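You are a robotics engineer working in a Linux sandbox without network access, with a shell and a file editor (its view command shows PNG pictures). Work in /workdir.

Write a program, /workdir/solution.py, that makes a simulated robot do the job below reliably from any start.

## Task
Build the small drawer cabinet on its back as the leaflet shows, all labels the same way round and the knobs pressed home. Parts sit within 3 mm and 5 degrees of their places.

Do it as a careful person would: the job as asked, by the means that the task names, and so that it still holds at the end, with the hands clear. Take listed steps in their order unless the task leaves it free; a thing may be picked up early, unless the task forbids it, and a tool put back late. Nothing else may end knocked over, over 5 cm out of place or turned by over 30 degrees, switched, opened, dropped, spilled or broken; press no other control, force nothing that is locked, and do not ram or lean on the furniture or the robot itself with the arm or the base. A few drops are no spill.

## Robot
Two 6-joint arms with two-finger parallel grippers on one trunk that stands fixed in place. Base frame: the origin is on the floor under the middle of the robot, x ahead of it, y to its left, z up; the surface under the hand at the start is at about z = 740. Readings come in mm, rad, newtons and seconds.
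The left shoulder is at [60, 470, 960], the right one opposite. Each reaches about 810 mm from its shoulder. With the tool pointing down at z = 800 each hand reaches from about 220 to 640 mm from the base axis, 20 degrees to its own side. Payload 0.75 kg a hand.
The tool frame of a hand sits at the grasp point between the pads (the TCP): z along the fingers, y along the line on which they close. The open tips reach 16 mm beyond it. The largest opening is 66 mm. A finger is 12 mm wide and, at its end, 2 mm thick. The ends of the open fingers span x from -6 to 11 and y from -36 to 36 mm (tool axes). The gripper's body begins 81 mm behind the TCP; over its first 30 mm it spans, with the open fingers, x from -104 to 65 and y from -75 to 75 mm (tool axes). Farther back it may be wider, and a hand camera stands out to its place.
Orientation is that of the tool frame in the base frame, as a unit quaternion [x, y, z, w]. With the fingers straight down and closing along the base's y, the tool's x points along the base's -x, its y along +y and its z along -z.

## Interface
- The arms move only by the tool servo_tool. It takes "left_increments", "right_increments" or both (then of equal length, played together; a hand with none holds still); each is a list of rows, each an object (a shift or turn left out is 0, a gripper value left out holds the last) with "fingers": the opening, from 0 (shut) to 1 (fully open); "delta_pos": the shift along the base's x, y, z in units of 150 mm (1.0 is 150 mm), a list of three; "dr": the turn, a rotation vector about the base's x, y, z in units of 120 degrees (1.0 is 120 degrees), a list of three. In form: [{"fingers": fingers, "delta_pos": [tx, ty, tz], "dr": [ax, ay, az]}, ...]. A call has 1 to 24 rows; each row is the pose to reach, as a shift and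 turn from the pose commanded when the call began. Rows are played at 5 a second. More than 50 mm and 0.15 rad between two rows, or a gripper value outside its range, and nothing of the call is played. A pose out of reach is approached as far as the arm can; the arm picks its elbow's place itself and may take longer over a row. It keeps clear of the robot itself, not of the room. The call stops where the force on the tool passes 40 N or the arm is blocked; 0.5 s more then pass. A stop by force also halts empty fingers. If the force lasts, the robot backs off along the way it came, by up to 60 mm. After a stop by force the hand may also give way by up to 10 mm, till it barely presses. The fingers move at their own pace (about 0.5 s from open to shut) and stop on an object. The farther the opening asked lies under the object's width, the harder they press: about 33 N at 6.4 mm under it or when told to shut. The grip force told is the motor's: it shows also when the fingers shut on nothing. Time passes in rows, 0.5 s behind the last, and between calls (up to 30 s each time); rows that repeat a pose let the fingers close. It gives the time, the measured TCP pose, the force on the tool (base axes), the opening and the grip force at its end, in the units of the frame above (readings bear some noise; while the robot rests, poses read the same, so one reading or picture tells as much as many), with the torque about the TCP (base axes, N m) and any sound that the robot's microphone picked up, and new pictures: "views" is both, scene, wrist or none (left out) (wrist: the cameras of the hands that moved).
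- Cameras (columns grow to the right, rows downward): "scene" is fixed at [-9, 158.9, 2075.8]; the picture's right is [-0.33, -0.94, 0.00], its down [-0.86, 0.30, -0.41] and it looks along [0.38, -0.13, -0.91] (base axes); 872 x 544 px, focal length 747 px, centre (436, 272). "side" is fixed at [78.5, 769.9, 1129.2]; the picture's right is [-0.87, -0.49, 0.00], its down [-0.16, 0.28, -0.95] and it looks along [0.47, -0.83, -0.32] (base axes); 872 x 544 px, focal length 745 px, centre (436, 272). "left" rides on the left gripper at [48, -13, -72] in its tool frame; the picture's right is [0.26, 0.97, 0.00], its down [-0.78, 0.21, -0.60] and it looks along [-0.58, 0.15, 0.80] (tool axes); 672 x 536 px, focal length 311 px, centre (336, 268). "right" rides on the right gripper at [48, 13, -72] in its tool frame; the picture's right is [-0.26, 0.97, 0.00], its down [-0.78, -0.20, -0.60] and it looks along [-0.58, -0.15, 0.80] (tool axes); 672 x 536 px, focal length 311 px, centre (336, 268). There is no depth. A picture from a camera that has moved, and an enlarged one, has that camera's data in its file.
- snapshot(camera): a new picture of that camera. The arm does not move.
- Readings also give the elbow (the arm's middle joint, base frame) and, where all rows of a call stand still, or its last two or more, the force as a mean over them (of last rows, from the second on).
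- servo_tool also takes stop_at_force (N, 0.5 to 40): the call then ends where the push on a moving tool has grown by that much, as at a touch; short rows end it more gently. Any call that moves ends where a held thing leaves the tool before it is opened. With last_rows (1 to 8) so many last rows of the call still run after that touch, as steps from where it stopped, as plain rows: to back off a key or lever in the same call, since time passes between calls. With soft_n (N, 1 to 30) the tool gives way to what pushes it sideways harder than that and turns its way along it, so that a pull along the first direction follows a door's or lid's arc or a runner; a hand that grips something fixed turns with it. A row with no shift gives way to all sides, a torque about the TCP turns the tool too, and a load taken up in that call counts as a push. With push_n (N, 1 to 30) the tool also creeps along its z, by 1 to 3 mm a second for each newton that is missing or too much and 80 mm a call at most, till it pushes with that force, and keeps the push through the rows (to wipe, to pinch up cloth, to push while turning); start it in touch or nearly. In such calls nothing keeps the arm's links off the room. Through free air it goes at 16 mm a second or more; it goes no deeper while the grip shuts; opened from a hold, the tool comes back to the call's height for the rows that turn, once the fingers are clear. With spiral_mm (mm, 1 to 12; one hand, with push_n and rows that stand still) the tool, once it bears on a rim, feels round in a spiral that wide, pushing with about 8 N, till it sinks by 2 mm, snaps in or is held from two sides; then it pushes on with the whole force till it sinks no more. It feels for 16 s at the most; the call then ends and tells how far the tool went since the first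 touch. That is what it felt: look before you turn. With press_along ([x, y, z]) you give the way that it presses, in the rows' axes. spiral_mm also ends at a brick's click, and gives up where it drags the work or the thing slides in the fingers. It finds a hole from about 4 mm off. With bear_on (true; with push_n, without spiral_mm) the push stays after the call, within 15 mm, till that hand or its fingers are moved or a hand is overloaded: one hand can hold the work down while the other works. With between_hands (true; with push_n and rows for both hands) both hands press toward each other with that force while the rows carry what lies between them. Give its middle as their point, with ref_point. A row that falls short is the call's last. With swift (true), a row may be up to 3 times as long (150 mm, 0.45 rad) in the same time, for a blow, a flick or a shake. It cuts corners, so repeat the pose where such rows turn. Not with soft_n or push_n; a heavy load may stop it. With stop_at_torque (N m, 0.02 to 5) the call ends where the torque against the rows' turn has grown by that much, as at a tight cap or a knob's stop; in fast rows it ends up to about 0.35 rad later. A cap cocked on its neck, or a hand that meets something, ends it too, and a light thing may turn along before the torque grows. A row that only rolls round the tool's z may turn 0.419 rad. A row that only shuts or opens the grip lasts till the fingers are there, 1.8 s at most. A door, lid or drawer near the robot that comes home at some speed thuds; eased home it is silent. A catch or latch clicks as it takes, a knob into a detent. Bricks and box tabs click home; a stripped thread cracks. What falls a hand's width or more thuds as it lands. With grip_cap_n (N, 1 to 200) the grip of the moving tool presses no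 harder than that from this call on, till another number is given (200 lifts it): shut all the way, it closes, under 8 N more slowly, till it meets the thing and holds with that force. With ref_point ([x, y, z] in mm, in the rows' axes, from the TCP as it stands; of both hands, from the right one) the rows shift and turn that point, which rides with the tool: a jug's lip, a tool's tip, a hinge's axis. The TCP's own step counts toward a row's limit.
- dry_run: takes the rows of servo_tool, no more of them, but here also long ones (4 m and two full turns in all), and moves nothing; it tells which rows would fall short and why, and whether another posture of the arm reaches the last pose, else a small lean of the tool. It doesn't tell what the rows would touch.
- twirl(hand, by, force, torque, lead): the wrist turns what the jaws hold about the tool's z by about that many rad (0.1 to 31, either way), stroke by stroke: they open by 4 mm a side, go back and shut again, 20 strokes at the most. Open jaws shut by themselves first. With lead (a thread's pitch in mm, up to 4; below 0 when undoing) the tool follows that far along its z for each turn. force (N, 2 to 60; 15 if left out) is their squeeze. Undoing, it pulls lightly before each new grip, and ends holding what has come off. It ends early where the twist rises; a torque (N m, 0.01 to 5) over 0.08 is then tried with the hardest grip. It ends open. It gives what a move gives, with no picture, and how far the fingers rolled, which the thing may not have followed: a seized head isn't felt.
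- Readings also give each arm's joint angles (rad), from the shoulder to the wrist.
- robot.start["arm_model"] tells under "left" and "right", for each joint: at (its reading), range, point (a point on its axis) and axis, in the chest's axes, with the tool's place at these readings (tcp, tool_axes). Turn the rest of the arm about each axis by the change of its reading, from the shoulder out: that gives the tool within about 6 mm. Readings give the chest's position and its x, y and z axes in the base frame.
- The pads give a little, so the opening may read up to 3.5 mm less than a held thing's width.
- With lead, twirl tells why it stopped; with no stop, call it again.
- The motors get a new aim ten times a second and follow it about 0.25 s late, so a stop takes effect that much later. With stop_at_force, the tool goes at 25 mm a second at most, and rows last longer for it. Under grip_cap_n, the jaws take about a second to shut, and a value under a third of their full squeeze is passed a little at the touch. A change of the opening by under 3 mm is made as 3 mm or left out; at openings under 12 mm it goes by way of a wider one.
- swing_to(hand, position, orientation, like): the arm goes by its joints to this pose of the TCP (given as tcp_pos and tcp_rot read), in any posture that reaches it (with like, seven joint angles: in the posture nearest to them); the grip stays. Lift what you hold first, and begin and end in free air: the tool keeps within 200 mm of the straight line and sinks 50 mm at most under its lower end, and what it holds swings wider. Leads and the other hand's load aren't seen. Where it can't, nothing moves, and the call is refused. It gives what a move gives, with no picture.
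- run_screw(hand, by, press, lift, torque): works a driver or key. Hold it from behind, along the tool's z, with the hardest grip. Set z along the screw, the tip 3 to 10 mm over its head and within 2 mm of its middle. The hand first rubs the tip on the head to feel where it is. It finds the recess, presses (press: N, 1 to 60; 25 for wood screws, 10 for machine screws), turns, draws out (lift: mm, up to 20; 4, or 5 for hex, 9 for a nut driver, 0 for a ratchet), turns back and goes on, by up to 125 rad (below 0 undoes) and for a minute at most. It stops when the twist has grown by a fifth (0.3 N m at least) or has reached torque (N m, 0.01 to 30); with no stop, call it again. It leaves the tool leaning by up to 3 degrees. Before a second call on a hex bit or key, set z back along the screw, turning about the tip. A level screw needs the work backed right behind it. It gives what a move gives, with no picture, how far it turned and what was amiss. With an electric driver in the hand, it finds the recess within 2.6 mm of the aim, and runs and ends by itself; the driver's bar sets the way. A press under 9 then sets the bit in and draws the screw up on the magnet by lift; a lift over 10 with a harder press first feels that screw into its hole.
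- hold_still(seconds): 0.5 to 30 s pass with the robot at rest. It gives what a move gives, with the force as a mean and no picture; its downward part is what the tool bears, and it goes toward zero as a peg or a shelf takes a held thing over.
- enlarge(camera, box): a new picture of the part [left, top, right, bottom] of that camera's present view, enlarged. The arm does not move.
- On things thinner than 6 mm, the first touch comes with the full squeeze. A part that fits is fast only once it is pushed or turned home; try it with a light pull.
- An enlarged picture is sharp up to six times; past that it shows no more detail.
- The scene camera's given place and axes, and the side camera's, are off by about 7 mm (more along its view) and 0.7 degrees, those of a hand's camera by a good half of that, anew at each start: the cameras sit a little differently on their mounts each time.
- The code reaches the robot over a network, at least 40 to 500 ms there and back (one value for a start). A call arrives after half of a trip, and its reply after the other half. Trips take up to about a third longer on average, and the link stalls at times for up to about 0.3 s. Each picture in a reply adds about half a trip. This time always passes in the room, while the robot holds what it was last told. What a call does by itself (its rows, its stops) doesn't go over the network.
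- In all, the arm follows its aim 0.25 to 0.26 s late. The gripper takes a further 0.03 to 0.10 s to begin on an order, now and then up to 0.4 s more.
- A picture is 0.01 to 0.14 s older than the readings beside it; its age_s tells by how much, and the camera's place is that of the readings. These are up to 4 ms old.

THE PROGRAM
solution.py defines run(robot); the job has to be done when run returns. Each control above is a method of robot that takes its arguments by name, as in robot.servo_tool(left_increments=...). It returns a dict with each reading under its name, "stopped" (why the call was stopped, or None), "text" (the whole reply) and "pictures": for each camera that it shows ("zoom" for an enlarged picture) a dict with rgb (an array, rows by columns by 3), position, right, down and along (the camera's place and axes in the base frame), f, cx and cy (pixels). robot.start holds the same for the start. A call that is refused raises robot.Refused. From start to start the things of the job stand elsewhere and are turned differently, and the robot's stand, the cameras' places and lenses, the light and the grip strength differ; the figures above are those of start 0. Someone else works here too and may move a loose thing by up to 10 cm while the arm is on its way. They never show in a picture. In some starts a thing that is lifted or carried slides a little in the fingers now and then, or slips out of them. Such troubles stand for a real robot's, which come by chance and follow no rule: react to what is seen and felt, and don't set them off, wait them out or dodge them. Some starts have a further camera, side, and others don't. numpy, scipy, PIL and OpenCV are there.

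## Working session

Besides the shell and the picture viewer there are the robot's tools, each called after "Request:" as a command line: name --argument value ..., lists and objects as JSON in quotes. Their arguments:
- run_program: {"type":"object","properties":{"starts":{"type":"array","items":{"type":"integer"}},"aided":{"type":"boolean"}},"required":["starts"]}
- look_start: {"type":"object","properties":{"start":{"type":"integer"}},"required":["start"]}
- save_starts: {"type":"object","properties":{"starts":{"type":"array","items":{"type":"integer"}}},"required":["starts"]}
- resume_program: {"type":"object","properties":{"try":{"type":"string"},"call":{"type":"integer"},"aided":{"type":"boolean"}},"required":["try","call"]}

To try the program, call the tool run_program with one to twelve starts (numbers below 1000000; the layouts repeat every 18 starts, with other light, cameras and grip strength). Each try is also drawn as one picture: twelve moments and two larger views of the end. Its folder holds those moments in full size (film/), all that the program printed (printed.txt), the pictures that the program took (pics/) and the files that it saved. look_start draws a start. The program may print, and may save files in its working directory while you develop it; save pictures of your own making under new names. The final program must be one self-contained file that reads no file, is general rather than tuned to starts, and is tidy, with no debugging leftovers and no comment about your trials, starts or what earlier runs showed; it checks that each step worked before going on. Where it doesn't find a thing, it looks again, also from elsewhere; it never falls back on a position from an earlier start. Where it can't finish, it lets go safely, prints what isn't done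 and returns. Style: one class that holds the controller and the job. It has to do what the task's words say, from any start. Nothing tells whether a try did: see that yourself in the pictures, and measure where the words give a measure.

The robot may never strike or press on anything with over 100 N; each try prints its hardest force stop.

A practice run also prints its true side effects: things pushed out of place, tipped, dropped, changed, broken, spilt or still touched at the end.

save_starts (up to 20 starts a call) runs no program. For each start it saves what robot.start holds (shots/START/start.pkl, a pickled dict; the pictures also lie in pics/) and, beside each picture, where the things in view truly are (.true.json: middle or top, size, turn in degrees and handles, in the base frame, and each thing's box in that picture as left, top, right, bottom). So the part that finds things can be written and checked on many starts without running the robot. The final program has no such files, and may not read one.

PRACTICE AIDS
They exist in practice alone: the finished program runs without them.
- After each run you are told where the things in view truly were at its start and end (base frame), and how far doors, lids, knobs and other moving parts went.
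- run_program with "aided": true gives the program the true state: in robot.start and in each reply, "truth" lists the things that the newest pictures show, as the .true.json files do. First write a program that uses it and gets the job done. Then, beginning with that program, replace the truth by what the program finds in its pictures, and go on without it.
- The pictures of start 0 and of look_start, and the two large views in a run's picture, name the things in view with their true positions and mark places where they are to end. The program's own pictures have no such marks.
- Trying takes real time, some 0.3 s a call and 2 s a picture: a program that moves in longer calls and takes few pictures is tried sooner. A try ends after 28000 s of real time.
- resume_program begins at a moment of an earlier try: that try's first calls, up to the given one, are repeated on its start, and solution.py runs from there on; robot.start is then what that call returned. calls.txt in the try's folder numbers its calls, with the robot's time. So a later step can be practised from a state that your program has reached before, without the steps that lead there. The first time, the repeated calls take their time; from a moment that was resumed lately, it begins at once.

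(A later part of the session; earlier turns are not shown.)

```bash
cd /workdir && cat p/f_hand.py
```

```text
    # ------------------------------------------------------------------------ taking hold

    def access(self, arm, thing, grips, poses=None, gone=(), more=NO_BOXES):
        """For each grip, the arm's ease and the hand's room in taking the thing up, where it is or at these poses."""
        tools = grips.takes
        starts = (self.world(thing) if poses is None else poses[:, None]) @ tools
        back, others = shift(z=-APPROACH), np.concatenate([self.obstacles(skip=[thing, *gone]), more])
        qs = self.angles(arm, np.array([starts, starts @ back, shift(z=0 if thing is self.board else 40) @ starts]))
        ease, hand = self.ease_along(arm, np.moveaxis(qs, 0, -2)), self.hand_boxes(grips.opening)
        own = np.minimum(gap(tools[:, None] @ (PALM if thing is self.board else hand), thing.shape.solid),
                         gap((tools @ back)[:, None] @ self.hand_boxes(FULL_OPENING), thing.shape.hull) - 2)
        room = np.where(ease > 0, own, 0)
        for boxes_of in (lambda some: self.arm_boxes(arm, qs[0][some], grips.opening),
                         lambda some: (starts[some] @ shift(z=-25))[:, None] @ hand,
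                         lambda some: grown(self.arm_boxes(arm, qs[1][some], FULL_OPENING), 2)):
            some = room > 1.5
            if some.any():
                room[some] = np.minimum(room[some], gap(boxes_of(some), others, 8.0))
        return np.where(room > 1.5, ease, -1), room

    def plan_grip(self, arm, thing, grips, ways, costs=0.0):
        """The best grip for taking the thing through one of these lists of poses, or None."""
        ease, room = np.ones((2, 1)) if thing is arm.held else self.access(arm, thing, grips)
        usable, others = np.nonzero(ease > 0)[0], self.obstacles(skip=[thing])
        if not len(usable) or not len(ways):
            return None

        def postures(ways, grip_poses):
            tools = ways @ grip_poses
            return self.angles(arm, np.concatenate([tools, tools[..., -1:, :, :] @ shift(z=-RETREAT)], -3))
        ways = np.asarray(ways)
        ease = np.minimum(ease[usable], np.transpose([self.ease_along(arm, postures(ways, T)) for T in grips.holds[usable]]))
        merit = (np.where(ease > 0, 2 * np.minimum(ease, 0.6) + 0.3 * ease, -np.inf) - np.reshape(costs, (-1, 1))
                 + 0.1 * room[usable] - grips.cost[usable])
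        best = Record(merit=-np.inf)
        for batch in np.array_split(np.argsort(-merit, None), merit.size // 40 + 1)[:150]:
            w, g = np.unravel_index(batch, merit.shape)
            if merit[w[0], g[0]] <= best.merit:
                break
            qs = postures(ways[w], grips.holds[usable[g], None])
            hands = np.concatenate([self.arm_boxes(arm, qs[:, :-1], grips.width), self.arm_boxes(arm, qs[:, -2:], grips.opening)], 1)
            room = gap(hands.reshape(len(w), -1, 4, 4), others, 8.0)
            values = np.where(room > 1.5, merit[w, g] + 0.1 * (room - 8), -np.inf)
            k = values.argmax()
            if values[k] > best.merit:
                best = Record(**vars(grips), arm=arm, thing=thing, hold=grips.holds[usable[g[k]]],
                              take=grips.takes[usable[g[k]]], way=w[k], merit=values[k], ease=ease[w[k], g[k]])
        return best if best.merit > -np.inf else None

    @staticmethod
    def as_held(arm):
        """The one grip that the hand has on its load."""
        T = inv(arm.held.local)[None]
        return Record(holds=T, takes=T, cost=np.zeros(1), width=arm.grip.width, opening=arm.grip.opening)

    @staticmethod
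    def best_of(plans):
        return max((plan for plan in plans if plan), key=lambda plan: plan.merit, default=None)

    def refit(self, arm, thing):
        """Corrects a loose thing's pose from the hand that is about to take it. Tells whether it is there."""
        before = thing.local
        if thing.shape is KNOB and tilt(before) < 8:
            view = self.shoot(arm)
            thing.local, thing.match = self.fit_knob([view], [self.paleness(view, thing)], before)
        else:
            view = self.shoot(arm, corners(KNOB, before, 2) if thing.shape is KNOB else None)
            self.best_fit([view], thing, [(before, freedom(3, 0.01, 2, 0.005), NEAR),
                                          (before, freedom(6, 0.02, 2, 0.005), WIDE)], 0.75)
        if thing.match < 0.6:
            thing.local = before
        return thing.match >= 0.6

    def take(self, grip):
        arm, thing, self.last_grip = grip.arm, grip.thing, grip
        arm.fingers, grip.origin = FULL_OPENING, thing.local
        self.travel(arm, self.angles(arm, self.world(thing) @ grip.take @ shift(z=-APPROACH)))
        if not self.refit(arm, thing):
            # What a new search has found at the same spot is there, though this view shows it badly.
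            before, self.doubted = self.doubted, at(thing.local)
            if norm(before - self.doubted) > 5:
                raise Setback(f"the {thing.name} is not where it was")
        grip.origin, T = thing.local, thing.local @ grip.take
        near = T @ shift(z=-grip.near)
        self.glide(arm, near, fingers=grip.opening)
        self.settle(arm, near, tolerance=grip.tolerance)
        self.glide(arm, shift(z=-grip.sink) @ T, stride=4, free=False)
        if norm(at(arm.tool.local) - at(T)) > 4 + grip.sink:
            raise Setback(f"the fingers do not get round the {thing.name}")
        miss = twist(untwist(inv(arm.tool.local) @ T) * (1, 0, 1, 0, 1, 0))
        arm.grip = grip
        self.set_fingers(arm, 0)
        if not self.grips_it(arm):
            raise Setback(f"the fingers missed the {thing.name}")
        arm.held, thing.parent, thing.local = thing, arm.tool, miss @ inv(grip.hold)

    @staticmethod
    def grips_it(arm):
        return max(arm.grip.width - 4.5, 1.5) < arm.opening < arm.grip.width + 3

    def carry(self, arm, *poses, **options):
        """Moves the held thing along straight lines through these poses."""
        return self.glide(arm, *(T @ inv(arm.held.local) for T in poses), **options)

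    def displace(self, arm, vector, **options):
        """Shifts the tool by this much, or as far as the arm reaches."""
        poses = pose(place=np.linspace(0, vector, 9)) @ arm.tool.local
        ease = self.ease(arm, self.angles(arm, poses))
        reached = np.cumprod(ease > min(ease[0] - 0.02, -0.1)).sum()
        self.glide(arm, poses[reached - 1], **options)

    def lift(self, arm, height, **options):
        self.displace(arm, height * Z, **options)

    def lift_clear(self, arm, height, **options):
        """Lifts the load by this much, and further while it is still among other things."""
        self.lift(arm, height, **options)
        for _ in range(3):
            if gap(self.world(arm.held) @ arm.held.shape.hull[None], self.obstacles(arm))[0] < 2:
                self.lift(arm, 25, **options)

    def draw_back(self, arm, **options):
        self.displace(arm, -RETREAT * arm.tool.local[:3, 2], **options)

    def let_go(self, arm, parent=None):
        self.attach(arm.held, parent)
        arm.held = None
        self.set_fingers(arm, arm.grip.opening - 1)
        self.draw_back(arm)

    def bring(self, arm, T):
        """Carries the held thing through free air to this pose, arriving from above."""
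        goals = self.angles(arm, shift(z=np.array([15, 8, 0])) @ T @ inv(arm.held.local))
        self.travel(arm, next((q for q in goals if self.ease(arm, q) > 0), goals[-1]))
        self.carry(arm, T, stride=3)

    # ------------------------------------------------------------------------ measuring at the cabinet

    def cabinet(self):
        return [t for t in self.things if self.rides_on(t, self.board) and t.shape is not KNOB]

    def find_cabinet(self, view):
        """Corrects the board's pose from a view, as that hand's camera has it."""
        before = self.board.local
        for rounds, mm in (NEAR, 3), (WIDE, 10):
            self.board.local = before
            self.fit([view], self.cabinet(), [(self.board, freedom(mm, mm / 300, 1, 0.002))], rounds)
            if sum(t.shown * (t.match - 0.6) for t in self.cabinet()) >= 0:
                return
        self.board.local = before
        raise Setback("the cabinet is not where it was")

    def views_of(self, arm, points, count, **options):
        """Views of these points from directions that differ, each placed against the cabinet, and their close-ups."""
        centre, views, close_ups = points.mean(0), [], []

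        def cost(qs, cameras):
            ways = (at(cameras) - centre) / norm(at(cameras) - centre)[:, None]
            alike = [ways @ (at(v.local) - centre) / norm(at(v.local) - centre) for v in views]
            return 0.2 * abs(qs - arm.q).sum(1) + 6 * np.max(alike + [np.full(len(qs), 0.6)], 0)
        for _ in range(count):
            view = (self.look(arm, points, azimuths=range(0, 360, 20), cost=cost, **options)
                    or self.look(arm, points, cost=cost, share=0.3))
            if view:
                views.append(view)
                close_ups.append(self.shoot(arm, points))
                self.attach(close_ups[-1], view)
                self.fit([view], self.cabinet(), [(view, freedom(3, 0.008))])
        return views, close_ups

    def fit_held(self, views, thing):
        """Corrects the held thing's pose in the fingers, where it may have slid."""
        self.best_fit(views, thing, [(thing.local, freedom(2, 0.012), NEAR),
                                     (thing.local, np.array([6, 1, 6, 0.015, 0.08, 0.015]), WIDE)], 0.85)

    def watch(self, arm, place, way):
        """Measures the held part against the cabinet, and tells the frame that its way counts from."""
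        thing, view = arm.held, self.shoot(arm)
        self.find_cabinet(view)
        if thing.shape is KNOB:
            return self.watch_knob(arm, view, self.named(place.drawer))
        if thing.shape.kind == "drawer":
            self.fit_held([view], thing)
        else:
            self.watch_panel(arm, view, self.board.local @ way.home @ shift(z=9 if thing.shape is SIDE else 89))
        return self.board.local

    def watch_panel(self, arm, view, target):
        """A hand's own camera sees a thin part edge on, so the other hand's camera helps."""
        thing = arm.held
        rim = np.array([(x, y, 0) for x in np.linspace(-1, 1, 7) for y in (-1, 1)]) * (thing.shape.size / 2 + 1.5)
        points = np.concatenate([apply(self.world(thing), np.concatenate([rim, rim + Z * 40])), apply(target, rim)])
        views, close_ups = self.views_of(self.other(arm), points, 2, elevations=(20, 30, 40, 50),
                                         distances=(200, 240, 290), share=0.4)
        self.fit_held(views or [view], thing)
        self.fit(views + close_ups, [thing] + self.cabinet(),
                 [(thing, freedom(2, 0.008))] + [(v, freedom(1, 0.003)) for v in views], FINE)

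    def watch_knob(self, arm, view, drawer):
        """Close-ups from both hands' cameras, each placed against the drawer's label and hole, tell where the peg is."""
        knob, front = arm.held, self.node(np.eye(4), drawer, shape=FRONT)
        own = self.shoot(arm, np.vstack([apply(self.world(front), FRONT.points), corners(KNOB, self.world(knob))]))
        self.fit([view, own], [drawer, front], [(drawer, freedom(1.5, 0.005, 1.5, 0.003))], WIDE)
        points = np.vstack([apply(self.world(knob), CUBE * (7, 7, 4) + 4 * Z), apply(self.world(front), FRONT.points[::12] + Z)])
        _, close_ups = self.views_of(self.other(arm), points, 2, elevations=(25, 35, 45), distances=(150, 190, 240), share=0.6)
        for close_up in close_ups:
            self.fit([close_up], [drawer, front], [(close_up, freedom(1.5, 0.004))], WIDE)
        rolled = knob.local @ shift(z=19) @ turn(Y, np.array([0, 15, -15, 30, -30, 45, -45])) @ shift(z=-19)
        self.best_fit([own] + close_ups, knob, [(T, freedom(2.5, 0.05), WIDE) for T in rolled], 0.75)
        self.fit([own] + close_ups, [knob, front], [(node, freedom(1, 0.003)) for node in [drawer] + close_ups]
                 + [(knob, freedom(1, 0.02))])
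        return self.world(drawer) @ inv(drawer.home)

    def misplacement(self, views, thing):
        """Measures a part in the cabinet, and tells how far its top corners are from its place."""
        starts = [(thing.home, np.array([1.5, 1, 3, 0.004, 0.02, 0.006]), NEAR)]
        if thing.shape is not KNOB:
            starts += [(shift(z=z) @ thing.home, np.array([2, 2, 6, 0.03, 0.05, 0.01]), WIDE) for z in (8, 22)]
        self.best_fit(views, thing, starts, 0.7)
        if thing.match < 0.5:
            return np.inf
        return norm(corners(thing.shape, thing.local) - corners(thing.shape, thing.home))[1::2].max()

    def inspect(self, arm, thing, at_hand=True):
        """How far a part is from its place: as the hand that just left it sees it, and in doubt from two more sides."""
        arm.fingers = FULL_OPENING
        if at_hand:
            self.lift(arm, 40)
            view = self.shoot(arm)
            self.fit([view], [t for t in self.cabinet() if t is not thing], [(view, freedom(3, 0.008))])
            miss = self.misplacement([view], thing)
            if miss < 2.5:
                return miss
            thing.local = thing.home if miss > 30 else thing.local
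        top = corners(thing.shape, self.world(thing))[1::2] + 6 * Z
        views, close_ups = self.views_of(arm, top, 2, elevations=(35, 45, 55), distances=(200, 250), share=0.7)
        return self.misplacement(views + close_ups, thing)

    # ------------------------------------------------------------------------ fitting parts in

    def lower_onto(self, arm, T):
        """Comes down the last bit through free air, exactly over this pose."""
        T = shift(z=-6) @ T
        self.carry(arm, T, stride=3)
        self.settle(arm, T @ inv(arm.held.local), height=3)

    def lead_in(self, arm, place, way, board):
        """Leads the held part in, corner first. Tells whether it went down all the way."""
        thing, poses, corner = arm.held, board @ way.poses, way.corner
        forces = place.steps[:, 5:] * (*np.sign(corner[:2]), -1) @ (board @ way.home)[:3, :3].T
        aims = self.loaded(arm, poses @ inv(thing.local), apply(poses, corner)[:, 0], forces)
        self.lower_onto(arm, poses[0])
        for T, aim, leeway in zip(poses[1:], aims[1:], place.leeway[1:]):
            self.glide(arm, aim, stride=4 if norm(at(T) - at(self.world(thing))) > 30 else 2, free=False)
            if (apply(self.world(thing), corner) - apply(T, corner))[0, 2] > leeway:
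                return False
        miss = at(self.world(thing)) - at(poses[-1])
        return miss[2] < 4.5 and (thing.shape is not KNOB or norm(miss[:2]) < 7)

    def latch_in(self, arm, way, board):
        """Swings the held panel into its housings and lowers it. Tells whether it went down all the way."""
        poses, low = board @ way.poses, board @ way.home @ ROCKING
        self.lower_onto(arm, poses[0])
        for stage, stride in (poses[1:2], 3), (poses[2:5], 2), (poses[5:-1], 0.5), (low[:1], 4), (low[1:], 0.5), (poses[-1:], 2):
            self.carry(arm, *stage, stride=stride, free=False)
            if (at(self.world(arm.held)) - at(stage[-1]))[2] > 5:
                return False
        return True

    def insert(self, arm, place, chosen_way):
        """Puts the held part into its place. Each try is measured anew, and takes a way that suits the grip as it is."""
        thing, self.snapped, self.botched = arm.held, False, None
        costs = place.costs + 0.7 * (np.arange(len(place.ways)) != chosen_way)
        for attempt in range(6):
            ways = self.board.local @ np.array([way.poses for way in place.ways])
            plan = self.plan_grip(arm, thing, self.as_held(arm), ways, costs)
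            chosen_way = plan.way if plan else chosen_way
            way, costs[chosen_way] = place.ways[chosen_way], costs[chosen_way] + 0.3
            self.bring(arm, ways[chosen_way, 0])
            measured = self.watch(arm, place, way)
            if thing.match < 0.5 or self.ease_along(arm, self.angles(arm, measured @ way.poses @ inv(thing.local))) < -0.12:
                continue
            board = measured @ shift(*self.random.normal(size=2) * 0.4 * max(attempt - 1, 0))
            self.lift(arm, 8, stride=3)
            if self.latch_in(arm, way, board) if "panel" in thing.name else self.lead_in(arm, place, way, board):
                break
            self.lift(arm, (at(board @ way.poses[0]) - at(self.world(thing)))[2], stride=4, free=False)
        else:
            raise Setback(f"the {thing.name} does not go in")
        thing.place, thing.home = place, inv(self.board.local) @ measured @ way.home
        self.let_go(arm, self.board)
        thing.local = thing.home
        self.secure(arm, thing)

    def secure(self, arm, thing, at_hand=True):
        """Sees to it that a part that was let go at its place sits there."""
        if not (self.press_home(thing) if thing.shape is KNOB else self.press_down(arm, thing, at_hand)):
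            self.botched = thing.place
            raise Setback(f"the {thing.name} does not sit in its place")
        thing.local = thing.home
        self.done.append(thing.place)

    def poise(self, spot, attempt):
        """Brings shut fingertips over this spot of the cabinet, as flat on as an arm can; a later attempt may take the other.

        Tells the arm, and the tool's pose on the spot.
        """
        point, options = apply(self.board.local, spot)[0], []
        way, lean, roll = grid(range(0, 360, 30), (0, 3, 6, 10, 15, 22, 30), range(0, 360, 20))
        tools = flat(*point, way) @ turn(Y, lean) @ turn(Z, roll) @ turn(X, 180)
        lowest = np.clip(-tools[:, 2, :2] / 0.2, -1, 1) * TIP_HALF + (3, 0)
        tools = tools @ shift(*-lowest.T, -TIP)
        for arm in self.arms:
            qs = self.angles(arm, shift(z=np.array([[0], [35]])) @ tools)
            bend = abs(self.angles(arm, self.loaded(arm, tools, point, -5 * Z)) - qs[0]).sum(1)
            ease = self.ease_along(arm, np.moveaxis(qs, 0, -2))
            costs = lean / 12 + 5 * bend + 0.05 * abs(qs[0] - arm.q).sum(1) - 2 * np.minimum(ease, 0.3)
            if ease.max() > 0:
                k = np.where(ease > 0, costs, np.inf).argmin()
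                options.append((costs[k], arm, tools[k]))
        if not options:
            raise Setback("no hand reaches there to press")
        _, arm, T = sorted(options, key=lambda option: option[0])[attempt // 2 % len(options)]
        arm.fingers = FULL_OPENING
        self.travel(arm, self.angles(arm, shift(z=35) @ T))
        self.find_cabinet(self.shoot(arm))
        T = pose(place=apply(self.board.local, spot)[0] - point) @ T
        self.set_fingers(arm, 0)
        self.glide(arm, shift(z=9) @ T, stride=3)
        self.settle(arm, shift(z=9) @ T, TIP * Z[None], height=4.5)
        return arm, T

    def press(self, spot, goal, forces, attempt):
        """Presses on a spot of the cabinet and draws it toward the goal, ever harder, until something snaps in or the
        fingers slip. Tells the arm."""
        arm, T = self.poise(spot, attempt)
        way = self.board.local[:3, :3] @ (goal - spot)
        try:
            for k, force in enumerate(forces):
                aim = pose(place=way if k else way * Z) @ T
                self.glide(arm, self.loaded(arm, aim, apply(self.board.local, goal)[0], -force * Z),
                           stride=2 if force < 3 else 3, free=False)
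                miss = at(arm.tool.local) - at(aim)
                if self.snapped or norm(miss * (1, 1, miss[2] < 0)) > 7:
                    break
        except Setback as setback:
            print(f"In pressing, {setback}.")
        self.glide(arm, shift(z=12) @ arm.tool.local, stride=5, free=False)
        self.lift(arm, 30)
        return arm

    def press_down(self, arm, thing, at_hand):
        """Presses on the higher end of a part that stands proud of its place. Tells whether it sits there."""
        miss, self.snapped = self.inspect(arm, thing, at_hand), False
        ends = np.outer((-0.3, 0, 0.3), X) * thing.shape.size[0] + (0, 0, thing.shape.size[2])
        for attempt in range(2):
            rises = (apply(thing.local, ends) - apply(thing.home, ends))[:, 2]
            if not 2.8 < miss < 30 or rises.max() < 1.5:
                break
            spot = apply(thing.local, ends[rises.argmax()])[0]
            arm = self.press(spot, spot - rises.max() * Z, (1, 5, 10), attempt)
            thing.local = thing.home
            miss = self.inspect(arm, thing)
        return miss < 3.5

    def press_home(self, knob):
        """Presses on the knob's head until it snaps in. Tells whether it did."""
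        for attempt in range(0 if self.snapped else 4):
            head = apply(knob.home, 24 * Z)[0]
            arm = self.press(head, head, (2, 8, 13, 17, 21, 25, 29, 33), attempt)
            if self.snapped or self.inspect(arm, knob) > 5:
                break
            knob.local = knob.home
        return self.snapped
```

```bash
cd /workdir && sed -n 1,230p p/g_job.py
```

```text
    # ------------------------------------------------------------------------ the survey

    def survey(self):
        """Finds everything on the table. What was not looked at stays out of bounds."""
        rack_views, views = [], []
        self.things = [self.board]
        for y in 230, 160, 300, 230:
            self.look_round(self.left, [(470, y)] * 3, rack_views, (100, 150, 90))
            if self.find_rack(rack_views[-4:]):
                break
        else:
            raise Setback("the rack of panels is not to be found")
        self.look_round(self.right, TRAY_SIDE, views)
        for spots in [(600, -150), (600, -50), (600, 50)], [(680, -100), (680, 0), (680, 100)], []:
            leaflet = self.find_leaflet(self.album + rack_views + views)
            if leaflet.match > 0.7 and leaflet.shown > 300:
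                self.add_thing("leaflet", LEAFLET, leaflet.local)
                self.unexplored = self.unexplored[:1]
                break
            self.look_round(self.right, spots, views)
        self.find_drawers(views)
        tray = self.find_tray(self.album + views)
        if tray.match < 0.6:
            raise Setback("the tray is not to be found")
        self.tray = self.add_thing("tray", TRAY, tray.local)
        self.table_edge = self.find_table_edge(self.album + views)
        self.find_knobs(views)
        self.unexplored, self.album = boxes((at(self.rack.local)[0] + 130, 1000, 200, 900, TABLE, TABLE + 125)), []
        return True

    def loose(self, *kinds):
        return [t for t in self.things if t.shape.kind in kinds and t.parent is None]

    def forget(self, things):
        self.things = [t for t in self.things if not any(t is gone for gone in things)]

    def find_drawers(self, views):
        """Finds the drawers that are not in the cabinet, adding views where these leave doubt."""
        self.forget(self.loose("drawer"))
        for colour, shape, _, _ in sorted(DRAWERS, key=lambda row: ("blue", "red", "green", "yellow", "wide").index(row[0])):
            if self.named(colour + " drawer"):
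                continue
            for spots in (), WHOLE_TABLE[:3], WHOLE_TABLE[3:], None:
                trial = self.find_drawer(shape, colour, views)
                if trial and trial.match > 0.75 and trial.score > 150 and trial.lead > 30:
                    self.add_thing(colour + " drawer", shape, trial.local)
                    break
                if spots is None:
                    print(f"The {colour} drawer is not to be found.")
                    break
                self.look_round(self.right, ([apply(trial.local, 44 * Z)[0, :2]] * 2 if trial else []) + list(spots), views)

    def find_knobs(self, views):
        """Finds the knobs that are not in the cabinet. One that seems to lie about gets a look from near."""
        self.forget(self.loose("knob"))
        for T in self.find_standing_knobs(views):
            self.add_thing("knob", KNOB, T)
        missing = len(HOLES) - sum(t.shape is KNOB for t in self.things)
        for T in self.find_lying_knobs(views)[:missing + 3] if missing > 0 else []:
            missing -= self.examine_knob(T)
            if not missing:
                break

    def survey_loose(self):
        """Looks anew for the drawers and knobs, which may have been moved or have fallen onto the cabinet."""
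        kept, self.unexplored = self.unexplored, boxes((180, 1000, -900, 900, TABLE, TABLE + 125))
        spots = TRAY_SIDE
        if not self.unfilled(CARCASS):
            self.unexplored = np.concatenate([self.unexplored, self.board.local @ OVER_CABINET])
            spots = [at(self.board.local)[:2]] * 3 + TRAY_SIDE
        try:
            views, before = self.look_round(self.right, spots, []), self.tray.local
            self.fit(views, [self.tray], [(self.tray, freedom(5, 0.02, 0.5, 0.001))], WIDE)
            self.tray.local = self.tray.local if self.tray.match > 0.6 else before
            self.find_drawers(views)
            self.find_knobs(views)
        finally:
            self.unexplored = kept

    def find_panel(self, grip):
        """Looks for a panel where it was last known, in its place, and where it was taken from."""
        thing, home = grip.thing, self.board.local @ grip.place.ways[grip.way].home
        nearest_first = sorted([home, grip.origin], key=lambda T: norm(at(T) - at(thing.local)))
        last = thing.local
        for T in nearest_first:
            thing.local = T
            top = corners(thing.shape, T, (1, 1, 1.3))[1::2]
            views = self.views_of(self.left, top, 3, elevations=(40, 55, 70), distances=(250, 300), share=0.7)[0]
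            guesses = [last] * bool(norm(at(T) - at(last)) < 40) + list(shift(z=np.array([0, 15, 35])) @ T)
            self.best_fit(views, thing, [(guess, freedom(5, 0.04), WIDE) for guess in guesses], 0.85)
            if thing.match > 0.7:
                return
        thing.local = last
        raise Setback(f"the {thing.name} is not to be found")

    # ------------------------------------------------------------------------ making room

    def free_spots(self, thing, rests, reserved):
        """Poses in which the thing can rest on the table or on the tray, clear of everything else."""
        x, y, angle = grid(np.arange(self.table_edge + 25, 660, 20), np.arange(-555, 0, 15), range(0, 360, 30))
        poses = (flat(x, y, self.floor(np.c_[x, y, 0 * x]), angle)[:, None] @ rests).reshape(-1, 4, 4)
        hulls = poses @ thing.shape.hull
        rims, bearing = apply(grown(hulls, 8), CUBE), apply(grown(hulls, 12), CUBE * 0.6)
        level = (self.floor(bearing.reshape(-1, 3)).reshape(-1, 8) > TABLE).all(1)
        level |= gap(hulls[:, None], self.tray.local @ TRAY.hull) > 15
        others = np.concatenate([ROBOT_BODY, WALL, self.obstacles(skip=[thing, self.tray])[len(self.room):], reserved])
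        room = gap(hulls[:, None], others)
        usable = level & (room > (22 if np.ptp(rims[0, :, 2]) > 80 else 10)) & (rims[..., 0].min(1) > self.table_edge + 5)
        return poses[usable], (norm(at(poses)[:, :2] - (430, -300)) / 400 - room / 60)[usable]

    def set_down(self, arm, T):
        self.bring(arm, shift(z=10) @ T)
        self.carry(arm, shift(z=-0.5) @ T, stride=2, free=False)
        self.let_go(arm)

    def resting_ways(self, thing):
        """Ways for a drawer or knob to rest, best first, each with the grips that take it on from there."""
        if thing.shape is KNOB:
            return [(KNOB_LYING, LYING_KNOB_GRIPS)]
        place = next(cell for cell in CELLS if cell.name == thing.name)
        tools = self.site @ np.array([way.poses for way in place.ways])[:, None] @ place.grips.holds[:, None]
        costs = np.where(self.ease_along(self.right, self.angles(self.right, tools)).max(0) > 0.25, place.grips.cost, np.inf)
        front, wall, *_ = drawer_carrying_grips(thing.shape)
        on_side = shift(z=23.5) @ turn(X, 90) @ shift(z=-44)
        on_end = shift(z=thing.shape.size[0] / 2) @ turn(Y, np.array([90, -90])) @ shift(z=-44)
        slanted = [chosen(grips, abs(grips.holds[:, 2, 2] + 0.7) < 0.1) for grips in (wall, front)]
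        return [(np.eye(4), chosen(place.grips, costs < costs.min() + 0.25)), (on_side, slanted[0]),
                (on_end, slanted[1]), (on_side, chosen(wall, wall.cost < 0.15))]

    def plan_laying(self, thing, reserved=NO_BOXES):
        """A grip for moving a drawer or knob to a free spot from which it can be taken on to its place, or None."""
        families = knob_carrying_grips(thing.local) if thing.shape is KNOB else drawer_carrying_grips(thing.shape)
        options = [(arm, grips) for arm in self.arms for grips in families if self.access(arm, thing, grips)[0].max() > 0]
        for rests, next_grips in self.resting_ways(thing) if options else []:
            spots, costs = self.free_spots(thing, rests, reserved)
            if not len(spots) or not len(next_grips.holds):
                continue
            ease, room = np.concatenate([self.access(self.right, thing, next_grips, some, self.loose("drawer"), self.site @ CABINET)
                                         for some in np.array_split(spots, len(spots) // 300 + 1)], 1)
            prospect = np.where(ease > 0.15, 2 * np.minimum(ease, 0.6) + 0.1 * room - next_grips.cost, -np.inf).max(1)
            good = prospect > -np.inf
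            spots, costs = spots[good], (costs - prospect + 0.3 * self.random.random(len(costs)))[good]
            # A knob that was propped up is let go as it was, and drops flat.
            propped = inv(KNOB_LYING) @ knob_resting(min(tilt(thing.local), 120)) if thing.shape is KNOB else np.eye(4)
            ways = shift(z=np.array([25, 0])) @ spots[:, None] @ propped
            plan = self.best_of(self.plan_grip(arm, thing, grips, ways, costs) for arm, grips in options)
            if plan:
                plan.spot, plan.release = spots[plan.way], ways[plan.way, 1]
                return plan
        return None

    def lay_anew(self, plan):
        self.take(plan)
        self.lift_clear(plan.arm, 40)
        if plan.thing.shape is not KNOB:
            self.fit_held([self.shoot(plan.arm)], plan.thing)
        self.set_down(plan.arm, plan.release)
        self.follow(plan.thing, plan.spot)

    def follow(self, thing, T):
        """Notes that a thing was moved to this pose. A knob rolls, so it is looked at again."""
        thing.local = T
        if thing.shape is KNOB:
            self.forget([thing])
            if not self.examine_knob(T):
                raise Setback("the knob has rolled away")

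    def nudge(self, knob):
        """Pushes a knob that no grip gets round into the open, with shut fingertips. Tells whether there is a way."""
        hull, arm, others = knob.local @ KNOB.hull, self.right, self.obstacles(skip=[knob])
        way, height, side, lean, roll = grid(range(0, 360, 30), (5, 13.6), range(0, 360, 60), (0, 20, 40), range(0, 360, 90))
        frames = flat(*apply(knob.local, 17 * Z)[0, :2], TABLE + height, way)
        behind = apply(inv(frames), corners(KNOB, knob.local))[..., 0].min(1)[:, None]
        tools = turn(Z, side) @ turn(Y, lean) @ turn(Z, roll) @ turn(X, 180) @ shift(-3, 0, -TIP)
        paths = frames[:, None] @ shift(behind + (-12, -12, 0, 16, 10), 0, np.array([35, 0, 0, 0, 35])) @ tools[:, None]
        moves = pose(place=frames[:, None, :3, 0] * np.array([0, 4, 18])[:, None])
        now, soon, last = (gap(move[:, None] @ hull, others[len(self.room):], 15.0) for move in np.moveaxis(moves, 1, 0))
        qs = self.angles(arm, paths)
        ease, hands = self.ease_along(arm, qs), self.arm_boxes(arm, qs, 0)
        usable = (ease > 0) & (soon > now - 0.5) & (last > now + 5) & (at(moves[:, 2] @ hull)[:, 0] > self.table_edge + 25)
        usable[usable] = ((gap(hands[usable].reshape(usable.sum(), -1, 4, 4), others, 4.0) > 1.5)
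                          & (gap(hands[usable, 1], hull, 4.0) > 1.5)) if usable.any() else []
        if not usable.any():
            return False
        k = np.where(usable, last + 10 * np.minimum(ease, 0.5) - lean / 10 - height / 5, -np.inf).argmax()
        arm.fingers = 0
        self.travel(arm, qs[k, 0])
        self.settle(arm, paths[k, 0])
        self.glide(arm, paths[k, 1], stride=4, free=False)
        self.glide(arm, *paths[k, 2:4], stride=1, free=False)
        self.glide(arm, paths[k, 4], stride=4, free=False)
        arm.fingers = FULL_OPENING
        self.follow(knob, moves[k, 2] @ knob.local)
        return True

    def fixtures(self):
        return np.concatenate([ROBOT_BODY] + [t.local @ t.shape.hull for t in self.loose("rack", "tray", "leaflet")])

    def drag_way(self, site):
        """Poses along which the board slides to the site without meeting anything fixed, or None."""
        start = self.board.local @ turn(Z, 180 * (site[:3, 0] @ self.board.local[:3, 0] < 0))
        needed = min(gap(start @ BOARD.hull[None], self.fixtures())[0] - 1, 8)
        for attempt in range(300):
            via = between(start, site, self.random.uniform(0.2, 0.8))
            via = via @ flat(*self.random.normal(size=2) * min(attempt, 60), 0, self.random.normal() * min(attempt / 3, 25))
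            way = np.concatenate([between(start, via, np.arange(6) / 6), between(via, site, np.arange(7) / 6)])
            if gap(way[:, None] @ BOARD.hull, self.fixtures()).min() >= needed and at(way)[:, 0].min() > self.table_edge + 55:
                return way @ inv(start) @ self.board.local
        return None

    def choose_site(self):
        """Where on the table the left arm reaches all of the carcass best, and the right arm all the cells."""
        x, y, angle = grid(np.arange(max(self.table_edge + 68, 310), 440, 12), range(-130, 80, 8), range(0, 360, 10))
        sites = np.concatenate([self.board.local @ turn(Z, np.array([0, 180])), flat(x, y, TABLE, angle)])
        overhang = self.table_edge - corners(BOARD, sites)[..., 0].min(1)
        usable = (gap(sites[:, None] @ BOARD.hull, self.fixtures()) > 13) & (overhang < 66)
        sites, merits = sites[usable], []
        for arm, places in (self.left, CARCASS), (self.right, CELLS):
            for place in places:
                some, start = place.grips.few, 1
                if arm is self.left:
                    gone = self.loose("side") if place.shape is not SIDE else ()
                    start = np.max([self.access(arm, t, place.grips, gone=gone)[0][some] for t in self.candidates(place)], 0)
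                tools = np.array([way.poses[[0, 5, -2]] for way in place.ways])[:, None] @ place.grips.holds[some, None]
                ease = np.minimum(start, [self.ease_along(arm, self.angles(arm, site @ tools)) for site in sites])
                merits.append((2 * np.minimum(ease, 0.6) + 3 * np.minimum(ease, 0.1) - place.grips.cost[some]).max((1, 2)))
        turned = abs(wrap(heading(sites[:, :3, 0]) - heading(self.board.local[:3, 0]), 180))
        merit = (np.min(merits, 0) + np.mean(merits, 0) - turned / 300 - np.maximum(overhang[usable], 0) / 150
                 + 0.15 * sites[:, 0, 1])
```

```bash
cd /workdir && sed -n 231,440p p/g_job.py; cat p/z_run.py
```

```text
        return next((site for site in sites[np.argsort(-merit)[:40]] if self.drag_way(site) is not None), self.board.local)

    def locate_board(self):
        points = apply(self.board.local @ shift(z=1 if len(self.cabinet()) == 1 else 90), BOARD.points[::8])
        for arm in [arm for arm in (self.right, self.left) if not arm.held] * 2:
            view = self.look(arm, points, elevations=(60, 75, 88), distances=(260, 320), share=0.6,
                             cost=lambda qs, cameras: 0.3 * abs(qs - arm.q).sum(1) + self.random.random(len(qs)))
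            last = flat(*at(self.board.local)[:2], TABLE, heading(self.board.local[:3, 0]))
            for T in [last] + self.search_board(view) if view else []:
                self.board.local = T @ turn(Z, 180 * (T[:3, 0] @ last[:3, 0] < 0))
                try:
                    return self.find_cabinet(view)
                except Setback:
                    self.board.local = last
        raise Setback("the board is not to be found")

    def drag_board(self, way):
        """Pinches the board's rim beside a groove and slides it along the way, or as much of it as one grip allows."""
        for count, grips in product((13, 9, 6, 4), BOARD_GRIPS):
            plan = self.best_of(self.plan_grip(arm, self.board, grips, [way[:count]]) for arm in self.arms)
            if plan:
                break
        else:
            raise Setback("no way to take hold of the board")
        arm = plan.arm
        self.take(plan)
        height = shift(z=at(self.world(self.board))[2] - TABLE)
        self.carry(arm, *height @ way[1:count], stride=4, free=False)
        for _ in range(2):
            lag = (at(way[count - 1]) - at(self.world(self.board))) * (1, 1, 0)
            self.glide(arm, pose(place=np.clip(lag, -15, 15)) @ self.tool_at(arm, arm.aim), stride=3, free=False)
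        self.glide(arm, arm.tool.local, free=False)
        self.let_go(arm)
        arm.fingers = FULL_OPENING
        self.locate_board()

    def place_board(self):
        """Takes one step toward having the board at its site. Tells whether it is there."""
        if self.site is None:
            self.site = self.choose_site()
        if self.site[:3, 0] @ self.board.local[:3, 0] < 0:
            self.board.local = self.board.local @ turn(Z, 180)
        there = norm(corners(BOARD, self.site) - corners(BOARD, self.board.local)).max() < 13
        way = self.board.local[None] if there else self.drag_way(self.site)
        if way is None:
            self.site = None
            raise Setback("no way to slide the board")
        swept = (way[:, None] @ BOARD.hull)[:, 0]
        in_the_way = [t for t in self.loose("drawer", "knob") if not (t.shape is KNOB and tilt(t.local) < 8)
                      and gap(t.local @ t.shape.hull[None], swept)[0] < (3 if there else 10)]
        plan = next(filter(None, (self.plan_laying(thing, swept) for thing in in_the_way)), None)
        if plan:
            self.lay_anew(plan)
        elif not there:
            self.drag_board(way)
            if in_the_way:
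                self.survey_loose()
        return there and not plan

    # ------------------------------------------------------------------------ the job

    def unfilled(self, places):
        return [place for place in places if not any(place is done for done in self.done)]

    def candidates(self, place):
        return [t for t in self.loose(place.shape.kind) if t.name == place.name]

    def plan_mounting(self, place):
        ways = self.board.local @ np.array([way.poses for way in place.ways])
        plans = []
        for thing in self.candidates(place):
            grips = LYING_KNOB_GRIPS if thing.shape is KNOB and tilt(thing.local) > 8 else place.grips
            plans += [self.plan_grip(arm, thing, grips, ways, place.costs) for arm in self.arms]
        plan = self.best_of(plans)
        if plan:
            plan.place = place
        return plan

    def adopt(self, place):
        """Secures a part that has dropped into this place by itself. Tells whether there is one."""
        for thing, way in product(self.candidates(place) if place is not self.botched else [], place.ways):
            local = inv(self.board.local) @ thing.local
            miss = abs(corners(thing.shape, local) - corners(thing.shape, way.home)).max(0)
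            if (miss < (8, 8, 25)).all():
                self.attach(thing, self.board)
                thing.place, thing.home, self.snapped = place, local if thing.shape is KNOB else way.home, False
                self.secure(self.left if self.unfilled(CARCASS) else self.right, thing, at_hand=False)
                return True
        return False

    def mount_one(self, places):
        """Takes one step toward filling these places. Tells whether all are filled."""
        places = self.unfilled(places)
        if not places:
            return True
        plan = next((arm.grip for arm in self.arms if arm.held), None)
        if plan is None and any(map(self.adopt, places)):
            return False
        if plan is None:
            # A panel with little choice gets the first pick from the rack; a drawer that is easy makes room.
            plans = [plan for plan in map(self.plan_mounting, places[:1] if places[0].shape is KNOB else places) if plan]
            plan = (max if places[0].shape.kind == "drawer" else min)(plans, key=lambda plan: plan.merit, default=None)
            if places[0].shape.kind in ("drawer", "knob") and (plan is None or plan.ease < 0.2 and not self.moves[plan.thing.name]):
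                things = [t for place in places for t in self.candidates(place) if t.shape is not KNOB or tilt(t.local) > 8]
                detour = next(filter(None, map(self.plan_laying, sorted(things, key=lambda t: self.moves[t.name]))), None)
                if detour and self.moves[detour.thing.name] < 8:
                    self.moves[detour.thing.name] += 1
                    self.lay_anew(detour)
                    return False
                if plan is None and any(self.nudge(t) for t in things if t.shape is KNOB):
                    return False
            if plan is None:
                self.botched = None
                raise Setback(f"no {places[0].name} can be taken up")
            self.take(plan)
            self.lift_clear(plan.arm, 60)
        self.insert(plan.arm, plan.place, plan.way)
        return False

    def check_cabinet(self):
        """Looks whether all panels and drawers sit in their places. It sets a side upright that leans outward in its
        groove, and presses down what has come up. Tells whether it is through."""
        arm, parts = self.right, self.cabinet()[1:]
        arm.fingers, sides = FULL_OPENING, [t for t in parts if t.shape is SIDE]
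        views, _ = self.views_of(arm, corners(BOARD, self.board.local @ shift(z=90))[1::2], 3,
                                 elevations=(45, 60, 75), distances=(230, 280), share=0.7)
        self.fit(views, self.cabinet(), [(view, freedom(3, 0.008)) for view in views] + [(side, LEAN) for side in sides])
        for side in sides:
            spot, goal = apply(np.array([side.local, side.home]), SIDE.size * Z)[:, 0]
            if abs(spot[0]) - abs(goal[0]) > 2.5 and self.moves[side.name] < 3:
                self.moves[side.name] += 1
                self.press(spot, goal, (1.5, 1.5, 4), self.moves[side.name])
                side.local = side.home
                return False
        for thing in parts:
            if self.misplacement(views, thing) > 3 and not self.press_down(arm, thing, at_hand=False):
                print(f"The {thing.name} does not seem to sit in its place.")
            thing.local = thing.home
        return True

    def free_hand(self, arm, keep):
        """Gets a hand into free air. It may keep a part that it is to mount and still holds well; others it puts back."""
        if not arm.in_step:
            self.resync(arm)
        low = self.clearance(arm, arm.q[None])[0] < 20
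        if arm.held and (arm.opening < 1.5 or arm.held is self.board):
            self.let_go(arm)
            self.lift(arm, 50)
        elif arm.held:
            self.lift_clear(arm, 30 * low, stride=4, free=False)
            if not (keep and self.grips_it(arm) and hasattr(arm.grip, "place")):
                self.set_down(arm, arm.grip.origin)
        elif low:
            self.set_fingers(arm, max(arm.opening, arm.grip.opening if arm.grip else 0))
            self.draw_back(arm, free=False)
        arm.fingers = 0 if arm.held else FULL_OPENING

    def recover(self, setbacks):
        """Frees the hands, and looks anew at whatever may have moved. After some setbacks a drawer or knob is gripped anew."""
        for arm in self.arms:
            self.free_hand(arm, keep=bool(self.unfilled(CARCASS)) or setbacks % 2)
        if self.table_edge is None:
            return
        for thing in self.things:
            if thing.parent is self.board and self.unfilled([thing.place]):
                self.attach(thing, None)
        self.locate_board()
        grip = self.last_grip
        if any(arm.held for arm in self.arms):
            return
        if grip and grip.thing.shape.kind not in ("board", "drawer", "knob") and grip.thing.parent is None:
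            self.find_panel(grip)
        else:
            self.survey_loose()

    def persist(self, step, *arguments):
        """Repeats a step until it tells that it is through; after a setback it looks again and goes on."""
        setbacks, troubled, done = 0, False, len(self.done)
        for _ in range(60):
            try:
                if troubled:
                    self.recover(setbacks)
                troubled = False
                if step(*arguments):
                    return
            except (Setback, self.robot.Refused) as setback:
                print(f"Setback: {setback}.")
                setbacks, troubled, done = 1 + setbacks * (done == len(self.done)), True, len(self.done)
                if setbacks > 5:
                    raise Setback("too many setbacks in a row")
        raise Setback("the work does not get on")

    def build(self):
        try:
            for step in self.calibrate, self.survey, self.place_board:
                self.persist(step)
            for places in CARCASS[:2], CARCASS[2:4], CARCASS[4:5], CARCASS[5:6], CARCASS[6:], CELLS, HOLES:
                self.persist(self.mount_one, places)
            self.persist(self.check_cabinet)
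        except Setback as setback:
            print(f"Stopped: {setback}.")
            print("Not mounted:", ", ".join(place.name for place in self.unfilled(CARCASS + CELLS + HOLES)) or "nothing")
        for arm in self.arms:
            try:
                self.free_hand(arm, keep=False)
                self.park(arm)
            except (Setback, self.robot.Refused) as setback:
                print(f"In clearing the hands, {setback}.")

def run(robot):
    CabinetBuilder(robot).build()
```

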